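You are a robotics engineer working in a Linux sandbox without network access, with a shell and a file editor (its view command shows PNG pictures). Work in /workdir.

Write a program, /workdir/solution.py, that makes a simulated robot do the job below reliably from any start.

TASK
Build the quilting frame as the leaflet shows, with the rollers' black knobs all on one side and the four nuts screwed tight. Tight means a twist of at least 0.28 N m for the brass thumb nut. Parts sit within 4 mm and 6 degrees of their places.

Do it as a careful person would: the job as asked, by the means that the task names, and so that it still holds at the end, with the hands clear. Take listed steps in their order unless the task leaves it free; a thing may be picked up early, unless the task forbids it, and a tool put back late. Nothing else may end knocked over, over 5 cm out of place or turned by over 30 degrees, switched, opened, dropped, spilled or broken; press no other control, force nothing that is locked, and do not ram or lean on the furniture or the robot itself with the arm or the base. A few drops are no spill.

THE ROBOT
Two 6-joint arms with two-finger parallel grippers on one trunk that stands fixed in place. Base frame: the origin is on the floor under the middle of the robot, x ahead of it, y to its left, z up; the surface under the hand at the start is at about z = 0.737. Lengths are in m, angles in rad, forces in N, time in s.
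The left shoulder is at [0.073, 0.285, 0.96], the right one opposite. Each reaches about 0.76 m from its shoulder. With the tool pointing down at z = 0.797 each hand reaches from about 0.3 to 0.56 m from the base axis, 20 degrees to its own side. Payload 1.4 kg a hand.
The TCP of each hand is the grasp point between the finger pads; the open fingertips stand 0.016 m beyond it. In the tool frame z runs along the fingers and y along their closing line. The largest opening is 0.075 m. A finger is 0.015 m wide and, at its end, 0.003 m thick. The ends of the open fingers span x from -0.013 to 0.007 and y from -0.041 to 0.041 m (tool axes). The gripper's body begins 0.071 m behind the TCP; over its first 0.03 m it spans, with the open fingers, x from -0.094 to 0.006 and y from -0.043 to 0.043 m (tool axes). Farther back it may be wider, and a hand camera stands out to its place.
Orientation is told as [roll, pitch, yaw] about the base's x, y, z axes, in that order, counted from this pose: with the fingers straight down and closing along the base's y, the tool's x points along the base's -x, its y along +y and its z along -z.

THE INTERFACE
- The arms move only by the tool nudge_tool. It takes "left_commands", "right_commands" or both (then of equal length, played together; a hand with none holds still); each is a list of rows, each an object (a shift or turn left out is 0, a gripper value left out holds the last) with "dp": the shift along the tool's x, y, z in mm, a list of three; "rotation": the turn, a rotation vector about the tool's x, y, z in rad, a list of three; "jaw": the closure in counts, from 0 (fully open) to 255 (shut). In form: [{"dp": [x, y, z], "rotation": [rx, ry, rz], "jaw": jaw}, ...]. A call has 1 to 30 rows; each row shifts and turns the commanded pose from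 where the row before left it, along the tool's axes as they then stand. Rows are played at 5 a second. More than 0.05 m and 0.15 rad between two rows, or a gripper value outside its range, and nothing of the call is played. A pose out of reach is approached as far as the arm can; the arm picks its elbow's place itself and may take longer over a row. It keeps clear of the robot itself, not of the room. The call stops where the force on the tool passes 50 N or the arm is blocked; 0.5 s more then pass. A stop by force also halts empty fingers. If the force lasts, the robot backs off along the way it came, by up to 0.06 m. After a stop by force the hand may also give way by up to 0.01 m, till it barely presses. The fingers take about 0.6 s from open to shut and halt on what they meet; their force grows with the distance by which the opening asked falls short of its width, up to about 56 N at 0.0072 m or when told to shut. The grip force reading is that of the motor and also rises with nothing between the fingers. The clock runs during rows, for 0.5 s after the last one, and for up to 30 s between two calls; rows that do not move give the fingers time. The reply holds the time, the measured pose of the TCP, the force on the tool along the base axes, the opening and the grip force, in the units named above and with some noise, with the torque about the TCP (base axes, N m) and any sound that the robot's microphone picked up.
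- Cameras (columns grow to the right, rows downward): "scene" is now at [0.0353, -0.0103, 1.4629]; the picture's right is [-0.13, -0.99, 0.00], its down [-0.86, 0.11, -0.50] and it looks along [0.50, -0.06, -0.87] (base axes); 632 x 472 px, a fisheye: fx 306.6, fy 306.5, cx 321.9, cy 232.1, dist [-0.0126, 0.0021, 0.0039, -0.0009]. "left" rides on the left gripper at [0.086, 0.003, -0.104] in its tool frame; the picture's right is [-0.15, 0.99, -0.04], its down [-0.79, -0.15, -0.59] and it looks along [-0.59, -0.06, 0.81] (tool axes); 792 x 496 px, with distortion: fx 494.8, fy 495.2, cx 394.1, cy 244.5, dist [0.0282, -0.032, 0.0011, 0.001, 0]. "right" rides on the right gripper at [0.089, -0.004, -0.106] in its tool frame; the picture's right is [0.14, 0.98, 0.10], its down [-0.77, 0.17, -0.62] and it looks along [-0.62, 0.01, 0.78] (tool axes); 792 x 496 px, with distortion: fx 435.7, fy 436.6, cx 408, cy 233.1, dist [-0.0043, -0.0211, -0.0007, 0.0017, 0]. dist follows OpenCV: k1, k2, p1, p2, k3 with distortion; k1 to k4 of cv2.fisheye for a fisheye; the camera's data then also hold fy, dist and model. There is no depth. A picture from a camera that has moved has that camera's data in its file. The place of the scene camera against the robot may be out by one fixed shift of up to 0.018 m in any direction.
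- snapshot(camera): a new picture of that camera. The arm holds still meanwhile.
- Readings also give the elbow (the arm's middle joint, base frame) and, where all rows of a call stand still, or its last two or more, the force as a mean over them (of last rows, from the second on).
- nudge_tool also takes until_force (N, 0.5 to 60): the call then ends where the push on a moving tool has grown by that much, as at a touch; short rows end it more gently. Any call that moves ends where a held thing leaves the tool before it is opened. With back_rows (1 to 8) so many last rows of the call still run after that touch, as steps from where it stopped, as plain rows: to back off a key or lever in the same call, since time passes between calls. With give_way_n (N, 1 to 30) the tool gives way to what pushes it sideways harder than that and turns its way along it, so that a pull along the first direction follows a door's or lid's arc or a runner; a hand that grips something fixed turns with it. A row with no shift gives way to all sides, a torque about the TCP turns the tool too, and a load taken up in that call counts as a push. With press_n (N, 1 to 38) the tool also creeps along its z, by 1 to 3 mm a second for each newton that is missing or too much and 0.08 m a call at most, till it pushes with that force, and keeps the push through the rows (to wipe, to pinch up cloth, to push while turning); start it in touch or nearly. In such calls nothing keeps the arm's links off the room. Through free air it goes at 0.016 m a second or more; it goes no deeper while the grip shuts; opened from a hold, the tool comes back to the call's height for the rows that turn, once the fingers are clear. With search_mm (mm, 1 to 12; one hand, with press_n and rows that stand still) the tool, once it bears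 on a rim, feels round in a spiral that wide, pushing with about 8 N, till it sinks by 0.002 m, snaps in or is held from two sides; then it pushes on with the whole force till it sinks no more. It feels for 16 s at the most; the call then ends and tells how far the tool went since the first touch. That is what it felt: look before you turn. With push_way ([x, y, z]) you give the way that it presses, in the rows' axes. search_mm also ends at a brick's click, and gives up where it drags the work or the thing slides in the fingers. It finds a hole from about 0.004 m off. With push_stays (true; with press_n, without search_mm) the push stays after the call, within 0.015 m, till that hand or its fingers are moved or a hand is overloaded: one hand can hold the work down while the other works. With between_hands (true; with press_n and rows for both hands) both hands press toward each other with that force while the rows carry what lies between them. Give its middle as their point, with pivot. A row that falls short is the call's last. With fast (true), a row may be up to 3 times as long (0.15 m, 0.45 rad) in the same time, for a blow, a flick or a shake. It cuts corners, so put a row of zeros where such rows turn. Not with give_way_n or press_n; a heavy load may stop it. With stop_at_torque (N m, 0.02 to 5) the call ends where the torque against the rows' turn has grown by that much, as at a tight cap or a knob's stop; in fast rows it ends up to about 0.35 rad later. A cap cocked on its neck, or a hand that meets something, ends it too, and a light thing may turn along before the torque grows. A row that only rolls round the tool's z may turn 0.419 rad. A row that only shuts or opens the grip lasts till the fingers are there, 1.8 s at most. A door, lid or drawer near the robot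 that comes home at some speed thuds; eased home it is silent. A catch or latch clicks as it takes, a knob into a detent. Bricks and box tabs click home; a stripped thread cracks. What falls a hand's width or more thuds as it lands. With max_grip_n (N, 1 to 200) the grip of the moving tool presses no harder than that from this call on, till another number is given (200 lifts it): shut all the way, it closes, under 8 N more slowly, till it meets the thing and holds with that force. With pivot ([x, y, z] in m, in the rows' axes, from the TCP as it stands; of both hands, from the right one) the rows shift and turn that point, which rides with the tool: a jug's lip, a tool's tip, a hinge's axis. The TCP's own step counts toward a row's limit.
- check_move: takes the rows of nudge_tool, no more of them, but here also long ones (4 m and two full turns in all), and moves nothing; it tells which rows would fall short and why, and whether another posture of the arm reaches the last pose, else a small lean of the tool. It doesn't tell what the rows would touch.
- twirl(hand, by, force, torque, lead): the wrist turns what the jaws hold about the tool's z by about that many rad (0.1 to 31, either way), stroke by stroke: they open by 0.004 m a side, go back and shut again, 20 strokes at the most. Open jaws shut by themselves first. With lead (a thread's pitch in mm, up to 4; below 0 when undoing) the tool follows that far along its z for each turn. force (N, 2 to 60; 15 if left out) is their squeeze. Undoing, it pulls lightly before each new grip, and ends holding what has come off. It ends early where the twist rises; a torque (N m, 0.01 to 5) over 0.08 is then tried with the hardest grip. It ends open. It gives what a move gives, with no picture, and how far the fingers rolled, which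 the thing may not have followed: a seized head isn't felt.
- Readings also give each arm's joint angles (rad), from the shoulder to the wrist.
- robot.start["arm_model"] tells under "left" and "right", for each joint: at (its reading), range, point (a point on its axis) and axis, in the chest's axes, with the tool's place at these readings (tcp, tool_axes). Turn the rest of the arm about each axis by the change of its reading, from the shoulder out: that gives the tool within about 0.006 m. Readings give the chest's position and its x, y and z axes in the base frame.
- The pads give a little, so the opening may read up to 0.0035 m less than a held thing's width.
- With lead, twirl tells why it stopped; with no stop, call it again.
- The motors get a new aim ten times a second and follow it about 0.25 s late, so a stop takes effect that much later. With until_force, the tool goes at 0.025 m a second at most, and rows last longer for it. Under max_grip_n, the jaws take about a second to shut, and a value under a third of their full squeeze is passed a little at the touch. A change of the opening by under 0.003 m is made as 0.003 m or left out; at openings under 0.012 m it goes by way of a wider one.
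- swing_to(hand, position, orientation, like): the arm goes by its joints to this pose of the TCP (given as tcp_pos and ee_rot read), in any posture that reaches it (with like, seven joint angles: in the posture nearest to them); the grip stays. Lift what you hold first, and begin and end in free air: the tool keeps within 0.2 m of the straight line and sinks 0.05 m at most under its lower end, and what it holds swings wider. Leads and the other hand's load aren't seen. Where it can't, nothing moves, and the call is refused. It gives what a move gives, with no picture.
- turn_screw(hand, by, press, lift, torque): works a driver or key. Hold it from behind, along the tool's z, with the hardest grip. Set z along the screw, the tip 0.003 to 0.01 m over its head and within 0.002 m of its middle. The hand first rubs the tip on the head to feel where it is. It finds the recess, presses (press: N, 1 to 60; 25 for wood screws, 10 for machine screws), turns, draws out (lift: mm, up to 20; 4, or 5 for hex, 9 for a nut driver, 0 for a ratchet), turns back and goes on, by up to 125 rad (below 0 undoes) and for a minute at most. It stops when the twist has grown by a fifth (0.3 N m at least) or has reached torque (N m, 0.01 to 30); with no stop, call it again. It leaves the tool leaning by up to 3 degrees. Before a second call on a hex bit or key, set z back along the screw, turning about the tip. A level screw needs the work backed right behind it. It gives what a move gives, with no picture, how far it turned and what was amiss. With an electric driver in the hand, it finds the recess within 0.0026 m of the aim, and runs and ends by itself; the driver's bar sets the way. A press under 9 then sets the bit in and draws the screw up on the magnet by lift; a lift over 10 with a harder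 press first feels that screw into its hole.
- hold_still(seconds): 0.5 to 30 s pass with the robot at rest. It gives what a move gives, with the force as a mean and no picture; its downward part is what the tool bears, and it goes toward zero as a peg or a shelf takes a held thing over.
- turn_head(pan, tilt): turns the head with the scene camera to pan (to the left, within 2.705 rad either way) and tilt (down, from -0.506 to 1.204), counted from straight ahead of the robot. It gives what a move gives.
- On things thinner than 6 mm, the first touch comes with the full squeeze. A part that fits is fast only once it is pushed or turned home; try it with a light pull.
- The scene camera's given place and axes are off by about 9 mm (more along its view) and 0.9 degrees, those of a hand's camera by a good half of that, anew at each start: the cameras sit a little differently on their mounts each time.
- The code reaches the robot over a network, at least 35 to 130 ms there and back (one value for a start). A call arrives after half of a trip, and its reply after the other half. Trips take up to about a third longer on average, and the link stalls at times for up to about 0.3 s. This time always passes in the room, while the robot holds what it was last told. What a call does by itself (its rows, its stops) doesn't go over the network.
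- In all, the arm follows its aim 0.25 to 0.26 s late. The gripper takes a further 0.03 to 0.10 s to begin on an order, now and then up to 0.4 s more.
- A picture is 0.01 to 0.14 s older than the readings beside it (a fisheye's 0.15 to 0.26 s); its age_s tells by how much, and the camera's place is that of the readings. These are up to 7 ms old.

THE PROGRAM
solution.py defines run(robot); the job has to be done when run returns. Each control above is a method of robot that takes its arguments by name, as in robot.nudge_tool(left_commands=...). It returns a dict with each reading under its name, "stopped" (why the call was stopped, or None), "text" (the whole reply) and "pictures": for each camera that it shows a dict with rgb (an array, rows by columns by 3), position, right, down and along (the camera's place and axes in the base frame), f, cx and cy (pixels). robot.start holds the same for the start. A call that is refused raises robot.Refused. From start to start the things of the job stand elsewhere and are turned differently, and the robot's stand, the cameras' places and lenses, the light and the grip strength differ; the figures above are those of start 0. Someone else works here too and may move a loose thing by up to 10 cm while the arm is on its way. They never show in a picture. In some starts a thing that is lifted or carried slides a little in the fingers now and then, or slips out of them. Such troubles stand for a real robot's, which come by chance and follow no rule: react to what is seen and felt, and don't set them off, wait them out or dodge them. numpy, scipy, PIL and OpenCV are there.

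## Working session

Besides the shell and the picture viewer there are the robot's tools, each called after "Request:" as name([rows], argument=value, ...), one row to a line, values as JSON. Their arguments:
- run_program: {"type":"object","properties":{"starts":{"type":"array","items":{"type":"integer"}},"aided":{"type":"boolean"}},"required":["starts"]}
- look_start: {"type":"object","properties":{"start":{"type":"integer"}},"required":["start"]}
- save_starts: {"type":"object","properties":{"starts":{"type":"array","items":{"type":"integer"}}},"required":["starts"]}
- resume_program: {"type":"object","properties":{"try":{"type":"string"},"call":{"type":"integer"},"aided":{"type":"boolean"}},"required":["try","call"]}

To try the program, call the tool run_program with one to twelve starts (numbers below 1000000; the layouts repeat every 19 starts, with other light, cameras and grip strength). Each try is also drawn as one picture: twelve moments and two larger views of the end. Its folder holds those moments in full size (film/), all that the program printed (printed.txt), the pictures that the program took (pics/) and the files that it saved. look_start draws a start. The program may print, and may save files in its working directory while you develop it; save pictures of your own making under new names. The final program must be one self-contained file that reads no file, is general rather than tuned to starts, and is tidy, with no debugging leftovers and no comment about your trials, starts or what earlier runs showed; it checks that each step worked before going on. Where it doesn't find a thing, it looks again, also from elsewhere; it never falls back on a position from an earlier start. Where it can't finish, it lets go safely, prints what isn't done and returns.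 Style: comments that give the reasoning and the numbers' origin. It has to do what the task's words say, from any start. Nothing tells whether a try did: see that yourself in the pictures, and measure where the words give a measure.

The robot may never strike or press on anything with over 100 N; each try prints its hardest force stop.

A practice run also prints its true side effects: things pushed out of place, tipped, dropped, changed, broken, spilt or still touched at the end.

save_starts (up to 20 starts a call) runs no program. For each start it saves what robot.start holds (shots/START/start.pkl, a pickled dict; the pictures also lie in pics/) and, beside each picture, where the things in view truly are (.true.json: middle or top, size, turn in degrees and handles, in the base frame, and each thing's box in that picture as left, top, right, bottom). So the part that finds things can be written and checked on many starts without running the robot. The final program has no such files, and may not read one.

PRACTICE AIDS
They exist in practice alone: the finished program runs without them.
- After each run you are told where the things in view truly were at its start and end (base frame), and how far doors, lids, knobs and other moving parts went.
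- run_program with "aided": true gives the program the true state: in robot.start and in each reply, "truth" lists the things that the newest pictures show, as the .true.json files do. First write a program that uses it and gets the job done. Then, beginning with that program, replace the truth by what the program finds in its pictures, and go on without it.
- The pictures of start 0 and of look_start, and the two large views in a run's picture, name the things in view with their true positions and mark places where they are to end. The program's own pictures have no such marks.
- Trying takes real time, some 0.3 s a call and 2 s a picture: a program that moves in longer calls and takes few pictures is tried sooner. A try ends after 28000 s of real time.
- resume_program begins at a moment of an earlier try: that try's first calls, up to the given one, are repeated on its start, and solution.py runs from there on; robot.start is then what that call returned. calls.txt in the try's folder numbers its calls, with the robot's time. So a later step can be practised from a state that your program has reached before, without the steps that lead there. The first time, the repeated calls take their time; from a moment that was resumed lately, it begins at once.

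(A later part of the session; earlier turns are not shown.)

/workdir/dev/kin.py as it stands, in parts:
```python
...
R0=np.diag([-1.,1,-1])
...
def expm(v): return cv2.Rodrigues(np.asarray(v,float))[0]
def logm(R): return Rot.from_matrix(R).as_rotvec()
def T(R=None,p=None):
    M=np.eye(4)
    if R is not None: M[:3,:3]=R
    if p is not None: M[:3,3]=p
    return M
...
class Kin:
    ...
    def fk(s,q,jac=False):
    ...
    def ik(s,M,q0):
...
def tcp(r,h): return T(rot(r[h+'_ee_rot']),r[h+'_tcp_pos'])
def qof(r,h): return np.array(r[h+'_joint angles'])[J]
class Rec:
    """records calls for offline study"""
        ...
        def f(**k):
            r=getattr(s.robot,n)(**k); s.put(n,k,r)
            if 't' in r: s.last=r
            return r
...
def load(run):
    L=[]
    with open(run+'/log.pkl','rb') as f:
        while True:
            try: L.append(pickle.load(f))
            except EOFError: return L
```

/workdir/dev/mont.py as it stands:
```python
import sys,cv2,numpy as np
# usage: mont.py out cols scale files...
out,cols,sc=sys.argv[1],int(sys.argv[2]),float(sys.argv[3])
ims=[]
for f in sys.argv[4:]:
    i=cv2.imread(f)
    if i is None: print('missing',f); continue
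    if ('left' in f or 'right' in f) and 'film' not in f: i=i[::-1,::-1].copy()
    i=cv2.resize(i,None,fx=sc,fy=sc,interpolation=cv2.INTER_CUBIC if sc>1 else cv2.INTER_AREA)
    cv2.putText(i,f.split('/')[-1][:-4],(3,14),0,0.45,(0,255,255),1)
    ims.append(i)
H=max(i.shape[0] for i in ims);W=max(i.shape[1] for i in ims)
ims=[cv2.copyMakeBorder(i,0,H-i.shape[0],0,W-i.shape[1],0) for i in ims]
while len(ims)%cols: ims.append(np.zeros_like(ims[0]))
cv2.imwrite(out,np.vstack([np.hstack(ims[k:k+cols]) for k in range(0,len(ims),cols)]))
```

```bash
cd /workdir && python3 - <<'EOF'
import sys; sys.path.insert(0,'/workdir/dev')
from kin import *
np.set_printoptions(precision=3,suppress=True,linewidth=150)
L=load('runs/004_start0')
for n,k,r in L[1:63]:
    c=k['left_commands'][0]
    print(np.round(c.get('dp',c.get('rotation')),2),np.round(np.array(r['left_tcp_pos'])*1000,1),r['left_ee_rot'],np.round(r['left_contact_force']),(qof(r,'left')*1000).astype(int))
EOF
```

```text
[-20.21  19.97   7.33] [414.6 147.8 916.9] [-0.009, -0.256, 0.019] [ 6. -3.  2.] [ 401  387 1599  918 1667  407]
[0 0 0] [416.9 147.5 917.1] [-0.009, -0.267, 0.007] [ 8. -4.  2.] [ 401  387 1599  906 1669  394]
[0 0 0] [416.9 147.5 917.1] [-0.007, -0.269, 0.007] [ 8. -2.  2.] [ 401  387 1599  906 1669  394]
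[0 0 0] [416.9 147.5 917.1] [-0.007, -0.269, 0.007] [ 7. -4.  2.] [ 401  387 1599  906 1669  394]
[0 1 0] [416.9 147.5 917.1] [-0.007, -0.269, 0.007] [ 7. -3.  2.] [ 401  387 1599  906 1669  394]
[0 1 0] [416.9 148.7 916.2] [-0.007, -0.265, 0.007] [ 8. -4.  1.] [ 400  387 1600  906 1669  393]
[0 1 0] [416.2 149.4 914.9] [-0.005, -0.264, 0.005] [ 8. -4.  2.] [ 398  387 1607  902 1669  391]
[0 1 0] [416.4 149.5 914.9] [-0.005, -0.264, 0.004] [ 7. -5.  1.] [ 398  387 1607  902 1669  389]
[0 1 0] [416.5 149.8 914.9] [-0.003, -0.264, 0.0] [ 8. -6.  1.] [ 398  387 1607  902 1669  386]
[0 1 0] [414.9 151.8 912.3] [0.0, -0.258, 0.0] [ 9. -5.  2.] [ 394  387 1618  899 1669  384]
[0 1 0] [415.5 152.6 912.2] [0.0, -0.26, 0.0] [ 9. -4.  1.] [ 393  387 1618  897 1669  382]
[0 1 0] [415.3 153.3 911.5] [0.0, -0.258, 0.0] [ 9. -6.  1.] [ 391  386 1620  895 1669  380]
[0 1 0] [415.6 154.4 911.7] [0.0, -0.258, 0.002] [ 8. -5.  1.] [ 389  386 1620  895 1669  379]
[0 1 0] [415.8 155.4 911.9] [0.002, -0.258, 0.002] [10. -5.  0.] [ 387  384 1621  895 1669  377]
[ 0 -1  0] [415.9 155.2 911.8] [0.002, -0.258, 0.002] [ 8. -5.  1.] [ 387  384 1621  895 1669  377]
[ 0 -1  0] [415.9 155.1 911.8] [0.002, -0.258, 0.0] [ 7. -3.  1.] [ 387  384 1621  895 1669  377]
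[ 0 -1  0] [415.9 155.1 911.8] [0.002, -0.258, 0.0] [ 7. -4.  0.] [ 387  384 1621  895 1669  377]
[ 0 -1  0] [415.4 154.6 912.1] [0.002, -0.258, 0.0] [ 6. -3.  1.] [ 389  384 1621  895 1669  377]
[ 0 -1  0] [415.3 153.7 911.9] [0.002, -0.258, -0.002] [ 6. -2. -0.] [ 391  384 1621  895 1669  377]
[ 0 -1  0] [415.2 153.4 911.9] [0.0, -0.258, -0.004] [ 5. -1.  1.] [ 391  384 1621  895 1669  377]
[ 0 -1  0] [414.9 153.  911.7] [0.0, -0.258, -0.004] [ 5. -1. -0.] [ 393  384 1621  895 1669  377]
[ 0 -1  0] [414.9 152.9 911.7] [0.0, -0.258, -0.004] [ 4. -1. -2.] [ 393  386 1621  895 1669  377]
[ 0 -1  0] [414.9 152.8 911.7] [0.0, -0.258, -0.004] [ 3. -2. -0.] [ 393  386 1621  895 1669  377]
[ 0 -1  0] [414.5 152.  911.8] [0.002, -0.258, -0.007] [ 4.  1. -1.] [ 396  386 1621  895 1669  379]
[ 0 -1  0] [414.  150.8 911.8] [0.002, -0.258, -0.008] [ 4. -0. -1.] [ 400  386 1621  895 1670  379]
[ 0 -1  0] [413.8 150.3 911.8] [0.002, -0.26, -0.008] [ 2.  1. -1.] [ 401  386 1620  895 1670  380]
[0 0 1] [413.8 150.3 911.8] [0.002, -0.26, -0.008] [ 2.  1. -2.] [ 401  386 1620  895 1670  380]
[0 0 1] [413.8 150.3 911.7] [0.002, -0.26, -0.008] [ 3.  0. -2.] [ 401  386 1621  895 1670  380]
[0 0 1] [413.8 150.3 911.7] [0.002, -0.26, -0.008] [ 0.  1. -0.] [ 401  386 1621  895 1670  380]
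[0 0 1] [414.3 150.1 911.7] [0.0, -0.262, -0.009] [ 1.  0. -1.] [ 401  386 1621  894 1670  380]
[0 0 1] [415.1 149.7 911.8] [0.0, -0.264, -0.009] [ 0.  1. -0.] [ 401  386 1621  890 1670  380]
[0 0 1] [415.7 149.4 911.9] [-0.002, -0.267, -0.007] [ 1.  0. -1.] [ 401  386 1621  887 1670  380]
[ 0  0 -1] [415.9 149.3 912. ] [-0.002, -0.267, -0.007] [ 2. -1. -0.] [ 401  386 1621  887 1670  380]
[ 0  0 -1] [415.9 149.3 912. ] [-0.002, -0.267, -0.007] [ 2.  1. -0.] [ 401  386 1621  887 1670  380]
[ 0  0 -1] [415.9 149.3 912. ] [-0.002, -0.267, -0.007] [ 2.  1. -1.] [ 401  386 1621  887 1670  380]
[ 0  0 -1] [415.9 149.3 912. ] [-0.002, -0.267, -0.007] [ 1.  0. -1.] [ 401  386 1621  887 1670  380]
[ 0  0 -1] [415.9 149.3 912.1] [-0.002, -0.267, -0.007] [ 2.  0. -1.] [ 401  386 1621  887 1670  380]
[ 0  0 -1] [415.9 149.3 912.1] [-0.002, -0.267, -0.007] [ 2.  1. -1.] [ 401  386 1621  887 1670  380]
[ 0  0 -1] [415.9 149.3 912.2] [-0.002, -0.267, -0.007] [ 0.  1. -2.] [ 401  386 1620  887 1670  380]
[ 0  0 -1] [415.9 149.3 912.2] [-0.002, -0.267, -0.007] [-0.  1. -3.] [ 401  386 1620  887 1670  380]
[0.   0.   0.02] [415.9 149.3 912.3] [-0.002, -0.267, -0.009] [ 3. -1. -1.] [ 401  386 1621  887 1670  379]
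[0.   0.   0.02] [415.  147.9 912.2] [0.002, -0.268, -0.024] [ 1.  0. -2.] [ 407  386 1620  887 1672  372]
[0.   0.   0.02] [414.9 148.4 912.2] [0.007, -0.269, -0.042] [ 1.  1. -2.] [ 408  386 1620  887 1672  354]
[0.   0.   0.02] [414.8 148.9 912. ] [0.012, -0.269, -0.066] [ 1.  2. -3.] [ 410  386 1620  887 1672  332]
[0.   0.   0.02] [414.6 148.9 912. ] [0.017, -0.269, -0.084] [ 1.  0. -2.] [ 412  386 1620  887 1672  318]
[0.   0.   0.02] [416.5 148.8 913.8] [0.023, -0.274, -0.108] [-1.  1. -2.] [ 412  386 1613  888 1674  293]
[0.   0.   0.02] [416.3 148.6 913.9] [0.026, -0.274, -0.124] [-0.  0. -3.] [ 415  386 1613  887 1674  281]
[0.   0.   0.02] [416.2 149.2 913.9] [0.031, -0.274, -0.148] [-1.  2. -2.] [ 415  386 1613  887 1674  258]
[ 0.    0.   -0.02] [416.1 148.9 913.9] [0.031, -0.274, -0.148] [-1.  1. -3.] [ 417  386 1613  887 1674  258]
[ 0.    0.   -0.02] [416.2 148.7 913.9] [0.032, -0.274, -0.138] [-1.  2. -3.] [ 417  386 1613  888 1676  271]
[ 0.    0.   -0.02] [416.2 148.5 913.9] [0.028, -0.274, -0.12] [-0.  1. -2.] [ 415  386 1613  887 1676  284]
[ 0.    0.   -0.02] [416.2 147.5 914.1] [0.021, -0.276, -0.098] [ 0.  0. -2.] [ 415  386 1613  887 1676  305]
[ 0.    0.   -0.02] [416.4 147.6 914. ] [0.017, -0.276, -0.082] [ 2. -1. -2.] [ 414  386 1613  887 1676  321]
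[ 0.    0.   -0.02] [416.4 146.7 914.2] [0.012, -0.276, -0.059] [ 2. -1. -1.] [ 414  386 1613  887 1676  342]
[ 0.    0.   -0.02] [416.6 146.6 914.2] [0.007, -0.276, -0.044] [ 3. -0. -2.] [ 412  386 1613  887 1676  356]
[ 0.    0.   -0.02] [416.6 146.  913.8] [0.002, -0.276, -0.023] [ 3. -1. -1.] [ 412  386 1613  887 1676  375]
[ -5.54 -25.91  -4.93] [424.1 119.9 930.5] [-0.028, -0.333, 0.002] [-6.  3. -3.] [ 463  387 1552  890 1693  442]
[7.31 0.35 8.58] [421.1 121.2 923.9] [-0.007, -0.314, 0.019] [-5.  5. -1.] [ 469  403 1552  904 1710  468]
[ 2.27 -1.16  3.37] [418.6 122.  916.7] [0.007, -0.29, 0.014] [-8.  7. -2.] [ 469  422 1550  915 1712  468]
[-2.26 -2.   -2.78] [419.5 119.2 919.4] [0.003, -0.297, 0.009] [-9.  5. -2.] [ 476  422 1539  916 1712  468]
[-0.66  0.8  -0.42] [419.6 119.7 919.5] [0.007, -0.299, -0.004] [-5.  4. -1.] [ 475  422 1539  916 1710  454]
[-0.53  0.3  -0.36] [419.4 119.9 919.6] [0.007, -0.297, -0.005] [-6.  4. -2.] [ 475  422 1539  916 1710  452]
```

```bash
cd /workdir && python3 - <<'EOF'
import sys; sys.path.insert(0,'/workdir/dev')
from kin import *
np.set_printoptions(precision=2,suppress=True,linewidth=150)
L=load('runs/004_start0')
K=Kin(L[0][2],'left'); C=tcp(L[0][2],'left'); qc=qof(L[0][2],'left')
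for i,(n,k,r) in enumerate(L[1:63]):
    for c in k['left_commands']:
        C=C@T(expm(c.get('rotation',[0,0,0])),np.array(c.get('dp',[0,0,0]))/1000)
    qc=K.ik(C,qc); q=qof(r,'left'); Jm=K.fk(q,True)[1]
    tau=Jm.T@np.r_[r['left_contact_force'],r['left_moment']]
    if i%2==0 or i>54: print(i,((qc-q)*1000).round().astype(int),tau)
EOF
```

```text
0 [  1 -20  18 -38  20 -21] [-0.12 -0.93 -2.41 -1.58 -0.14  0.22]
2 [  1 -20  18 -26  18  -8] [-0.32 -1.08 -2.79 -1.84  0.    0.19]
4 [ -2 -22  20 -27  17 -11] [-0.15 -0.82 -2.44 -1.67 -0.09  0.17]
6 [ -4 -25  17 -25  16 -12] [ 0.2  -1.08 -3.13 -2.18 -0.23  0.22]
8 [ -9 -28  21 -26  14 -12] [ 0.93 -0.61 -2.86 -2.17 -0.58  0.31]
10 [ -8 -31  14 -23  13 -13] [ 0.25 -0.62 -2.88 -2.19 -0.27  0.26]
12 [ -9 -33  16 -23  12 -15] [ 0.46 -0.64 -2.87 -2.21 -0.3   0.27]
14 [ -7 -31  15 -23  12 -13] [ 0.7  -0.63 -2.84 -2.16 -0.42  0.28]
16 [ -2 -28  11 -21  13  -8] [ 0.27 -0.41 -2.36 -1.87 -0.22  0.17]
18 [ -2 -25   7 -19  14  -3] [-0.22 -0.11 -1.79 -1.51 -0.01  0.08]
20 [  1 -22   3 -18  16   2] [-0.42  0.04 -1.29 -1.16  0.08  0.02]
22 [  6 -21  -2 -16  17   6] [ 0.14  0.07 -0.83 -0.73 -0.15  0.  ]
24 [  4 -18  -6 -14  17   9] [-0.41  0.26 -0.61 -0.65  0.04 -0.05]
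26 [  5 -14  -6 -16  18  10] [-0.36  0.74  0.26 -0.16  0.04 -0.13]
28 [  4 -11  -4 -23  18   9] [-0.45  0.31  0.37  0.28  0.1  -0.13]
30 [  4  -8  -1 -24  17   9] [-0.24  0.26  0.33  0.26  0.   -0.15]
32 [  4  -8  -1 -21  17   9] [ 0.09  0.1  -0.43 -0.35 -0.12 -0.06]
34 [  4 -11  -4 -15  18   9] [-0.57  0.29 -0.11 -0.22  0.14 -0.09]
36 [  5 -14  -7  -8  18  10] [-0.23  0.22 -0.24 -0.34 -0.02 -0.08]
38 [  6 -18  -9  -2  18  10] [-0.27  0.91  0.63  0.01 -0.01 -0.09]
40 [  8 -18 -13   2  19  -6] [-0.05  0.32 -0.67 -0.79 -0.11  0.1 ]
42 [  5 -15 -16   4  18 -17] [-0.64  0.92  0.65  0.03  0.14  0.01]
44 [  6 -13 -19   5  19 -17] [-0.19  0.58  0.17 -0.21 -0.08  0.05]
46 [  7 -11 -15   6  18 -16] [-0.09  1.18  0.9   0.1  -0.16  0.07]
48 [  5 -11 -15   6  18   7] [-0.17  1.14  1.09  0.3  -0.05 -0.08]
50 [  3 -13 -12   5  15  17] [-0.16  0.74  0.76  0.25 -0.02 -0.13]
52 [ -1 -15  -9   4  14  16] [ 0.18  0.54 -0.06 -0.4  -0.16 -0.03]
54 [ -3 -18  -5   2  13  17] [-0.24  0.6  -0.31 -0.67  0.06 -0.05]
55 [ -5 -19  -3   1  12  16] [ 0.11  0.25 -0.74 -0.84 -0.1  -0.04]
56 [  4  14 -14  23  26  27] [-0.04  1.19  2.47  1.56 -0.04 -0.25]
57 [  6  28 -19  28  20  13] [-0.69  0.67  2.16  1.57  0.2  -0.3 ]
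58 [  9  23 -23  23  14   0] [-0.84  1.02  3.37  2.49  0.26 -0.28]
59 [  4  18 -17  17   9 -13] [-0.31  1.17  3.39  2.41  0.02 -0.14]
60 [  2  14 -12  12   6 -11] [-0.49  0.66  1.89  1.35  0.11 -0.07]
61 [ -1  11 -10   8   1  -9] [-0.45  0.85  2.5   1.79  0.16 -0.08]
```

```bash
cd /workdir && cat >> dev/kin.py <<'EOF'
def unit(v): v=np.asarray(v,float); return v/np.linalg.norm(v)
def inv(M): return T(M[:3,:3].T,-M[:3,:3].T@M[:3,3])
Z=np.array([0,0,1.])
def aik(s,M,margin=0.0):
    if not hasattr(s,'geo'):
        F,_,P,A=s.fk([0,0,np.pi/2,np.pi/2,np.pi/2,0],True)
        W=np.r_[P[5,:2],P[4,2]]
        s.geo=dict(w=F[:3,:3].T@(W-F[:3,3]),b=P[0,:2],sh=(P[1,0]-P[0,0],P[1,2]),l1=P[2,2]-P[1,2],l2=np.linalg.norm(P[3]-P[2]),
            bend=np.arctan2(P[3,2]-P[2,2],P[3,0]-P[2,0]),l3=P[3,2]-P[4,2],sg=(np.sign(A[0,2]),np.sign(A[4,0]),np.sign(A[5,2])))
    g=s.geo; R=M[:3,:3]; W=M[:3,3]+R@g['w']; d=W[:2]-g['b']; a=np.arctan2(d[1],d[0])
    Q=expm([0,0,-a])@R@R0   # = Ry(p) Rx(r) Rz(t)
    r=np.arcsin(np.clip(-Q[1,2],-1,1)); p=np.arctan2(Q[0,2],Q[2,2]); t=np.arctan2(Q[1,0],Q[1,1])
    x=np.hypot(*d)+g['l3']*np.sin(p)-g['sh'][0]; z=W[2]+g['l3']*np.cos(p)-g['sh'][1]
    c=(x*x+z*z-g['l1']**2-g['l2']**2)/(2*g['l1']*g['l2'])
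    if abs(c)>=1: return None
    e=np.arccos(c); q2=np.arctan2(x,z)-np.arctan2(g['l2']*np.sin(e),g['l1']+g['l2']*c)
    q3=e+g['bend']; q4=p-q2-q3+np.pi
    q=np.array([a*g['sg'][0],q2,q3,q4,np.pi/2+r*g['sg'][1],t*g['sg'][2]])
    if margin is not None and ((q<s.rng[:,0]+margin).any() or (q>s.rng[:,1]-margin).any()): return None
    return q
Kin.aik=aik
def pose(p,yaw=0,tilt=0,side=0): return T(expm([0,0,yaw])@expm([0,-tilt,0])@expm([side,0,0])@R0,p)
class Arm:
    def __init__(s,robot,h):
        s.rb=robot; s.h=h; s.K=Kin(robot.start,h); s.C=tcp(robot.start,h); s.d=np.array([7,26,16,22,17,14])*1e-3
    def M(s): return tcp(s.rb.last,s.h)
    def q(s): return s.K.aik(s.M(),None)
    def u(s): return s.K.aik(s.C,None)-s.q()
    def send(s,qs,jaw=None,**k):
        rows=[]
        for q in qs:
            M=s.K.fk(np.clip(q,s.K.rng[:,0]+.005,s.K.rng[:,1]-.005)); D=inv(s.C)@M
            rows.append({'dp':list(D[:3,3]*1000),'rotation':list(logm(D[:3,:3]))}); s.C=M
            if jaw is not None: rows[-1]['jaw']=jaw
        for i in range(0,len(rows),30): r=s.rb.nudge_tool(**{s.h+'_commands':rows[i:i+30]},**k)
        if r['stopped'] or 'reach' in r['text']: print('!!',r['stopped'],[l for l in r['text'].split('\n') if 'reach' in l])
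        return r
    def goq(s,qt,step=0.03,hold=1,thr=0.002,**k):
        qc=s.K.aik(s.C,None); e=qt-s.q(); qe=qt+s.d*np.sign(e)*(abs(e)>thr)
        n=1
        while True:
            qs=[qc+(qe-qc)*i/n for i in range(n+1)]; Ms=[s.K.fk(q) for q in qs]; D=[inv(a)@b for a,b in zip(Ms,Ms[1:])]
            if all(np.linalg.norm(d[:3,3])<step and np.linalg.norm(logm(d[:3,:3]))<step*4 for d in D): break
            n+=1
        return s.send(qs[1:]+[qe]*hold,**k)
    def go(s,M,**k):
        q=s.K.aik(M,0.03)
        if q is None: print('unreachable',M[:3,3]); return None
        return s.goq(q,**k)
    def jaw(s,j,**k): return s.rb.nudge_tool(**{s.h+'_commands':[{'jaw':j}]},**k)
EOF
cat > solution.py <<'EOF'
import sys; sys.path.insert(0,'/workdir/dev')
from kin import *
import time
np.set_printoptions(precision=1,suppress=True,linewidth=150)
def run(robot):
    robot=Rec(robot); L=Arm(robot,'left'); R=Arm(robot,'right'); rng=np.random.default_rng(0)
    print(L.q()-qof(robot.last,'left'),R.q()-qof(robot.last,'right'))
    B=np.array([0.405,-0.007,0.766])
    t0=time.time()
    for A,sg in ((L,1),(R,-1)):
        n=0
        while n<26:
            yaw=-sg*rng.uniform(-0.9,2.0); tilt=rng.uniform(-0.3,0.5); side=rng.uniform(-.3,.3)
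            M=pose([0,0,0],yaw,tilt,side); Rm=M[:3,:3]
            look=Rm@unit([-0.42,0,0.9]); dist=rng.uniform(0.27,0.36)
            M[:3,3]=B+rng.normal(0,0.015,3)*[1,1,0]-look*dist-Rm@[0.085,0,-0.104]
            if M[2,3]<0.86 or A.K.aik(M,0.08) is None or (M[1,3]<-0.17 and M[2,3]<0.93): continue
            n+=1; qt=A.K.aik(M); s0=np.sign(qt-A.q())
            A.go(M); print(A.h,n,s0,A.u()*1000,(A.M()-M)[:3,3]*1000)
            if n%3==0:
                A.go(M); print('    again',A.u()*1000,(A.M()-M)[:3,3]*1000)
            robot.snapshot(camera=A.h)
        A.go(pose([0.3,sg*0.2,0.97],0,0.2))
        A.go(pose([0.25,sg*0.5,0.97],0,0.2))
    print(time.time()-t0)
    r=robot.snapshot(camera='scene'); print(r['truth'][-2:])
    R.go(pose([0.35,-0.2,0.97],0,0.2)); R.jaw(255)
    R.go(pose([0.40,-0.19,0.82],0,0.2)); R.go(pose([0.40,-0.19,0.768],0,0.2),step=0.01)
    for i in range(1,14):
        r=R.go(pose([0.40,-0.19+0.005*i,0.768],0,0.2)); print(r['right_tcp_pos'],r['right_contact_force'],R.u()*1000)
        if r['stopped']: break
    r=robot.snapshot(camera='right'); print(r['truth'])
    R.go(pose([0.40,-0.19,0.82],0,0.2));
    R.go(pose([0.40,-0.1,0.92],1.2,0.));r=robot.snapshot(camera='right'); print([t for t in r['truth'] if 'b' in t['name'].split()[1]])
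EOF
```

```text
(no output)
```

Request:
run_program(starts=[0], aided=true)

```text
start 0: the program ran to its end; ended at 202 s after 146 calls; force stops 0; side effects: none; picture: runs/005_start0/film.png
truly, at the start (base frame, m): frame leg middle [0.249, -0.373, 0.814], turned 86.0 degrees; frame leg middle [0.315, -0.377, 0.814], turned 86.0 degrees; frame leg middle [0.382, -0.381, 0.814], turned 86.0 degrees; frame leg middle [0.448, -0.385, 0.814], turned 86.0 degrees; notched rail middle [0.416, 0.18, 0.758], turned 169.0 degrees; notched rail middle [0.461, -0.455, 0.748], turned 6.0 degrees; quilt roller middle [0.396, 0.37, 0.763], turned -4.0 degrees; quilt roller middle [0.392, 0.314, 0.763], turned -4.0 degrees; quilt roller middle [0.388, 0.257, 0.763], turned -4.0 degrees; keeper bar middle [0.396, -0.304, 0.752], turned 173.0 degrees; keeper bar middle [0.214, -0.274, 0.752], turned 89.0 degrees; brass thumb nut middle [0.271, 0.118, 0.753], turned -53.0 degrees; brass thumb nut middle [0.269, 0.058, 0.753], turned 61.0 degrees; brass thumb nut middle [0.267, -0.017, 0.753], turned 53.0 degrees; brass thumb nut middle [0.258, -0.114, 0.753], turned -17.0 degrees; project board middle [0.372, -0.005, 0.753], turned -94.0 degrees
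truly, at the end (base frame, m): frame leg middle [0.249, -0.373, 0.814], turned 86.0 degrees; frame leg middle [0.315, -0.377, 0.814], turned 86.0 degrees; frame leg middle [0.382, -0.381, 0.814], turned 86.0 degrees; frame leg middle [0.448, -0.385, 0.814], turned 86.0 degrees; notched rail middle [0.416, 0.181, 0.758], turned 170.0 degrees; notched rail middle [0.461, -0.455, 0.748], turned 6.0 degrees; quilt roller middle [0.396, 0.37, 0.763], turned -4.0 degrees; quilt roller middle [0.392, 0.314, 0.763], turned -4.0 degrees; quilt roller middle [0.388, 0.257, 0.763], turned -4.0 degrees; keeper bar middle [0.396, -0.304, 0.752], turned 173.0 degrees; keeper bar middle [0.214, -0.274, 0.752], turned 89.0 degrees; brass thumb nut middle [0.271, 0.118, 0.753], turned -53.0 degrees; brass thumb nut middle [0.269, 0.058, 0.753], turned 61.0 degrees; brass thumb nut middle [0.267, -0.017, 0.753], turned 53.0 degrees; brass thumb nut middle [0.258, -0.114, 0.753], turned -17.0 degrees; project board middle [0.372, -0.005, 0.753], turned -94.0 degrees
_z': [0.737, 0.76]}, {'name': 'quilt roller', 'centre': [0.396, 0.37, 0.763], 'size': [0.287, 0.027, 0.027], 'yaw': -4.0, 'tilt': 11, 'foot_top_z': [0.748, 0.779]}, {'name': 'quilt roller', 'centre': [0.392, 0.314, 0.763], 'size': [0.287, 0.027, 0.027], 'yaw': -4.0, 'tilt': 11, 'foot_top_z': [0.748, 0.779]}, {'name': 'quilt roller', 'centre': [0.388, 0.257, 0.763], 'size': [0.287, 0.027, 0.027], 'yaw': -4.0, 'tilt': 11, 'foot_top_z': [0.748, 0.779]}, {'name': 'keeper bar', 'centre': [0.396, -0.304, 0.752], 'size': [0.175, 0.019, 0.011], 'yaw': 173.0, 'tilt': 0, 'foot_top_z': [0.746, 0.758]}, {'name': 'keeper bar', 'centre': [0.214, -0.274, 0.752], 'size': [0.175, 0.019, 0.011], 'yaw': 89.0, 'tilt': 0, 'foot_top_z': [0.746,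 0.758]}, {'name': 'brass thumb nut', 'centre': [0.271, 0.118, 0.753], 'size': [0.026, 0.026, 0.013], 'yaw': -53.0, 'tilt': 0, 'foot_top_z': [0.746, 0.76]}, {'name': 'brass thumb nut', 'centre': [0.269, 0.058, 0.753], 'size': [0.026, 0.026, 0.013], 'yaw': 61.0, 'tilt': 0, 'foot_top_z': [0.746, 0.76]}, {'name': 'brass thumb nut', 'centre': [0.267, -0.017, 0.753], 'size': [0.026, 0.026, 0.013], 'yaw': 53.0, 'tilt': 0, 'foot_top_z': [0.746, 0.76]}, {'name': 'brass thumb nut', 'centre': [0.258, -0.114, 0.753], 'size': [0.026, 0.026, 0.013], 'yaw': -17.0, 'tilt': 0, 'foot_top_z': [0.746, 0.76]}, {'name': 'project board', 'centre': [0.372, -0.005, 0.753], 'size': [0.816, 0.304, 0.032], 'yaw': -94.0, 'tilt': 0, 'foot_top_z': [0.737, 0.769]}]
[{'name': 'keeper bar', 'centre': [0.396, -0.304, 0.752], 'size': [0.175, 0.019, 0.011], 'yaw': 173.0, 'tilt': 0, 'foot_top_z': [0.746, 0.758]}, {'name': 'keeper bar', 'centre': [0.214, -0.274, 0.752], 'size': [0.175, 0.019, 0.011], 'yaw': 89.0, 'tilt': 0, 'foot_top_z': [0.746, 0.758]}, {'name': 'brass thumb nut', 'centre': [0.271, 0.118, 0.753], 'size': [0.026, 0.026, 0.013], 'yaw': -53.0, 'tilt': 0, 'foot_top_z': [0.746, 0.76]}, {'name': 'brass thumb nut', 'centre': [0.269, 0.058, 0.753], 'size': [0.026, 0.026, 0.013], 'yaw': 61.0, 'tilt': 0, 'foot_top_z': [0.746, 0.76]}, {'name': 'brass thumb nut', 'centre': [0.267, -0.017, 0.753], 'size': [0.026, 0.026, 0.013], 'yaw': 53.0, 'tilt': 0, 'foot_top_z': [0.746, 0.76]}, {'name': 'brass thumb nut', 'centre': [0.258, -0.114, 0.753], 'size': [0.026, 0.026, 0.013], 'yaw': -17.0, 'tilt': 0, 'foot_top_z': [0.746, 0.76]}, {'name': 'project board', 'centre': [0.372, -0.005, 0.753], 'size': [0.816, 0.304, 0.032], 'yaw': -94.0, 'tilt': 0, 'foot_top_z': [0.737, 0.769]}]
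```

```bash
cd /workdir && cut -c1-130 runs/005_start0/printed.txt | sed -n '1,20p;36,46p;70,86p'; python3 - <<'EOF'
import sys; sys.path.insert(0,'/workdir/dev')
from kin import *
L=load('runs/005_start0'); last=None
for i,(n,k,r) in enumerate(L):
    b=[t for t in r.get('truth',[]) if t['name']=='frame base']
    if b and b!=last: print(i,b); last=b
EOF
P=runs/005_start0/pics; python3 dev/mont.py pics/a.png 2 0.8 $(ls $P/*_right.png | tail -2)
```

```text
[-0.  0.  0. -0.  0.  0.] [ 0.  0. -0.  0.  0.  0.]
left 1 [ 1. -1.  1. -1.  1. -1.] [  3.4 -32.8  11.5 -20.2  20.4 -15.3] [-2.  -0.7 -3.8]
left 2 [-1. -1.  1. -1. -1. -1.] [ -1.3 -31.2  15.7 -23.3 -25.4 -11.8] [ 1.8  3.1 -1.7]
left 3 [-1.  1. -1.  1. -1. -1.] [ -0.9  31.6 -29.2  27.  -26.2 -16.2] [ 0.3  4.4 -1. ]
    again [  8.4  29.9 -26.   22.4 -20.9 -11.4] [-1.2  2.  -0.8]
left 4 [ 1. -1.  1. -1.  1.  1.] [  5.8 -30.3  14.3 -26.2  22.7  21.9] [-2.3  0.5 -2.2]
left 5 [-1. -1.  1.  1. -1. -1.] [ -5.5 -24.3  14.7  22.4 -24.1 -18.8] [0.5 1.4 0.1]
left 6 [ 1.  1. -1.  1.  1.  1.] [  2.3  19.9 -24.3  24.5  22.8  20.2] [-3.3  0.  -4.3]
    again [ -5.  -28.8 -23.2  23.4  20.2  13.6] [-1.2  1.5 -2.9]
left 7 [-1.  1. -1.  1. -1. -1.] [ -3.2  26.6 -27.1  26.9 -28.6 -23.3] [-1.4  3.5 -2.9]
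left 8 [ 1. -1.  1. -1.  1. -1.] [  5.4 -21.8   9.1 -26.1  23.7 -14.7] [-3.6  0.1 -1. ]
left 9 [ 1.  1. -1.  1.  1.  1.] [  1.9  27.6 -25.6  30.9  23.   16.9] [-2.3 -1.9 -2. ]
    again [ -6.3   3.1 -22.4  20.8  16.2  13.8] [-1.1  1.7 -0.4]
left 10 [ 1. -1.  1. -1.  1.  1.] [  5.4 -27.2  14.5 -25.6  23.5  20. ] [-2.1  0.5 -1.2]
left 11 [-1.  1. -1.  1. -1.  1.] [ -8.1  21.  -18.8  31.2 -24.    8.6] [ 1.4 -0.8 -2.1]
left 12 [ 1.  1. -1.  1.  1. -1.] [  5.   25.4 -18.6  19.8  18.1 -24.2] [-1.9  0.4 -1. ]
    again [ -2.8   3.  -20.2 -19.    1.9  -9. ] [1.1 1.3 0.1]
left 13 [-1. -1.  1. -1. -1.  1.] [ -7.  -30.2  17.4 -25.8 -22.1  18.7] [ 0.1  1.3 -1.2]
left 14 [-1.  1. -1.  1. -1. -1.] [ -7.9  23.6 -21.6  24.5 -25.5 -21.9] [-1.   1.5 -2.6]
left 15 [ 1.  1. -1.  1.  1.  1.] [  4.8  25.2 -22.3  23.   18.6  14.4] [-1.6 -0.4 -1.7]
right 1 [ 1.  1. -1.  1.  1.  1.] [ -0.9  22.1 -19.7  18.2  17.4  15.9] [-4.   0.6 -2.4]
right 2 [-1. -1.  1. -1. -1.  1.] [ -5.8 -25.5  17.  -21.4 -24.5  13.1] [ 1.3 -1.2 -0.1]
right 3 [ 1.  1. -1.  1.  1.  1.] [ -4.9  24.4 -28.4  21.9  23.3  17.3] [-7.1  0.6 -4.1]
    again [ -2.   -0.4 -20.8   0.9  14.3  12.1] [ 1.8 -2.3 -1.4]
right 4 [-1. -1. -1.  1. -1. -1.] [ -2.  -26.8 -26.7  24.4 -21.  -22. ] [ 1.  -2.7 -3.3]
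right 5 [ 1.  1. -1. -1.  1. -1.] [  6.5  24.2 -21.1 -17.4  15.7 -21.9] [-0.4 -0.  -2. ]
right 6 [-1. -1.  1. -1. -1. -1.] [ -4.6 -22.8  21.  -23.6 -30.1 -22.8] [ 1.9 -2.2  2. ]
    again [  4.6  24.5  13.3   4.9 -17.1 -13.5] [-0.1  0.8 -1.1]
right 7 [ 1.  1.  1. -1.  1.  1.] [  6.7  18.9  15.2 -20.8  18.2  25. ] [-0.8 -0.3 -3. ]
right 8 [-1. -1. -1.  1. -1. -1.] [ -4.8 -24.4 -24.3  25.7 -14.8 -19.8] [-1.2 -1.3 -1.7]
right 9 [ 1.  1. -1.  1.  1.  1.] [  8.3  22.7 -26.9  23.6  14.9  25.6] [-0.9 -2.5 -3.8]
104.97107982635498
[{'name': 'brass thumb nut', 'centre': [0.267, -0.017, 0.753], 'size': [0.026, 0.026, 0.013], 'yaw': 53.0, 'tilt': 0, 'foot_top_z'
[0.3988, -0.1874, 0.7675] [-4.8, -3.1, -1.1] [ 11.   -0.  -18.7  19.3  15.8  19.7]
[0.3968, -0.1803, 0.766] [-7.3, -4.0, 1.9] [  6.   24.5 -24.    2.3   2.9  15.5]
[0.397, -0.1764, 0.7646] [-7.9, -4.9, 2.4] [  6.8  21.9 -26.8  30.4  16.1  18.4]
[0.3987, -0.1701, 0.7678] [-4.7, -2.8, -0.7] [  7.1   1.5 -19.9  22.8   3.9  19. ]
[0.3974, -0.1669, 0.7657] [-6.9, -4.5, 2.2] [  9.5  23.5 -23.6  24.7  19.3  20.9]
[0.3974, -0.1614, 0.7658] [-8.3, -5.0, 1.8] [  6.7  23.8 -23.5  24.5  14.5  13.3]
[0.3962, -0.1565, 0.7649] [-9.0, -6.0, 2.2] [  7.6  21.5 -24.1  22.6   1.8  13.8]
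[0.3967, -0.1557, 0.7669] [-4.7, -4.8, -0.2] [ 10.2   1.8 -24.8  14.    1.5  17. ]
[0.3966, -0.1542, 0.766] [-8.9, -9.0, 3.5] [ 19.1  28.1 -30.  -27.5 -30.2  22.6]
[0.3964, -0.1538, 0.7661] [-8.1, -9.5, 5.0] [ 27.   27.8 -28.9 -15.6 -36.1  25.6]
[0.3984, -0.1461, 0.7667] [-6.2, -7.2, 5.1] [ 20.2  25.  -20.6 -37.6 -40.3  27.1]
[0.3988, -0.1433, 0.7669] [-8.2, -8.9, 3.9] [ 24.1  29.3 -27.4 -32.3 -43.3  29.2]
[0.3996, -0.1368, 0.7668] [-7.1, -7.4, 3.9] [ 20.   29.8 -28.7 -25.6 -46.4  27.4]
[{'name': 'frame leg', 'centre': [0.249, -0.373, 0.814], 'size': [0.023, 0.023, 0.127], 'yaw': 86.0, 'tilt': 0, 'foot_top_z': [0.7
[{'name': 'keeper bar', 'centre': [0.396, -0.304, 0.752], 'size': [0.175, 0.019, 0.011], 'yaw': 173.0, 'tilt': 0, 'foot_top_z': [0
1 [{'name': 'frame base', 'centre': [0.405, -0.007, 0.756], 'size': [0.3, 0.19, 0.019], 'yaw': -94.0, 'tilt': 0, 'foot_top_z': [0.746, 0.765]}]
```

View /workdir/pics/a.png

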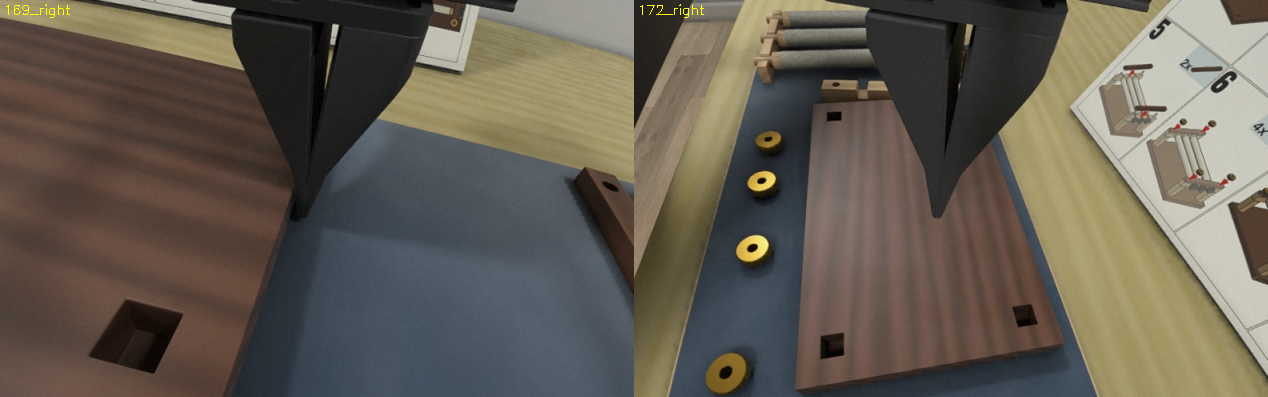

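```bash
cd /workdir && cat > dev/vis0.py <<'EOF'
from kin import *
import glob,os
class Cam:
    def __init__(s,p,rgb=None):
        s.M=T(Rot.from_matrix(np.array([p['right'],p['down'],p['along']]).T).as_matrix(),p['position']); s.M0=s.M.copy()
        s.f=np.array([p['f'],p['fy']]); s.c=np.array([p['cx'],p['cy']]); s.k=np.array(p['dist']); s.fish=p['model']=='fisheye'
        s.rgb=rgb if rgb is not None else p.get('rgb')
    def proj(s,X):
        P=(np.asarray(X)-s.M[:3,3])@s.M[:3,:3]; z=np.maximum(P[...,2],1e-3); x=P[...,0]/z; y=P[...,1]/z; r2=x*x+y*y; k=s.k
        if s.fish:
            r=np.sqrt(r2)+1e-9; t=np.arctan(r); t2=t*t; g=t*(1+t2*(k[0]+t2*(k[1]+t2*(k[2]+t2*k[3]))))/r; u,v=x*g,y*g
        else:
            r2=np.minimum(r2,1.6); g=1+r2*(k[0]+r2*(k[1]+r2*k[4])); u=x*g+2*k[2]*x*y+k[3]*(r2+2*x*x); v=y*g+k[2]*(r2+2*y*y)+2*k[3]*x*y
        return np.stack([u,v],-1)*s.f+s.c
    def ray(s,uv):
        uv=np.asarray(uv,float).reshape(-1,1,2); K=np.array([[s.f[0],0,s.c[0]],[0,s.f[1],s.c[1]],[0,0,1]])
        n=(cv2.fisheye.undistortPoints if s.fish else cv2.undistortPoints)(uv,K,s.k).reshape(-1,2)
        return np.c_[n,np.ones(len(n))]@s.M[:3,:3].T
    def onz(s,uv,z):
        d=s.ray(uv); return s.M[:3,3]+d*((z-s.M[2,3])/d[:,2:])
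def shots(run):
    """(camera name, Cam, last readings, truth)"""
    L=load(run); files=[f for f in sorted(glob.glob(run+'/pics/*.png'),key=lambda f:int(os.path.basename(f).split('_')[0])) if not os.path.basename(f).startswith('000')]
    out=[];last=L[0][2];i=0
    for n,k,r in L[1:]:
        if 't' in r: last=r
        for c,p in r['pictures'].items():
            assert c in files[i]; cam=Cam(p,cv2.imread(files[i])[...,::-1].copy()); cam.name=c; cam.r=last; cam.truth=r.get('truth'); cam.file=files[i]; out.append(cam); i+=1
    return out
EOF
python3 - <<'EOF'
import sys; sys.path.insert(0,'/workdir/dev')
from vis0 import *
S=shots('/workdir/runs/005_start0')
B=T(expm([0,0,np.radians(-3.6)]),[0.405,-0.007,0.765])
ims=[]
for c in S[0:52:5][:9]:
    im=c.rgb[...,::-1].copy()
    for cx,cy,a,b in [(0,0,.095,.15)]+[(i*.072,j*.127,.008,.008) for i in(-1,1) for j in (-1,1)]:
        X=np.array([[cx+i*a,cy+j*b,0] for i,j in[(-1,-1),(1,-1),(1,1),(-1,1)]])@B[:3,:3].T+B[:3,3]
        cv2.polylines(im,[c.proj(X).round().astype(int)],True,(0,255,0),2)
    ims.append(cv2.resize(im[::-1,::-1],None,fx=.55,fy=.55,interpolation=cv2.INTER_AREA))
cv2.imwrite('/workdir/pics/a.png',np.vstack([np.hstack(ims[i:i+3]) for i in (0,3,6)]))
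EOF
```

```text
(no output)
```

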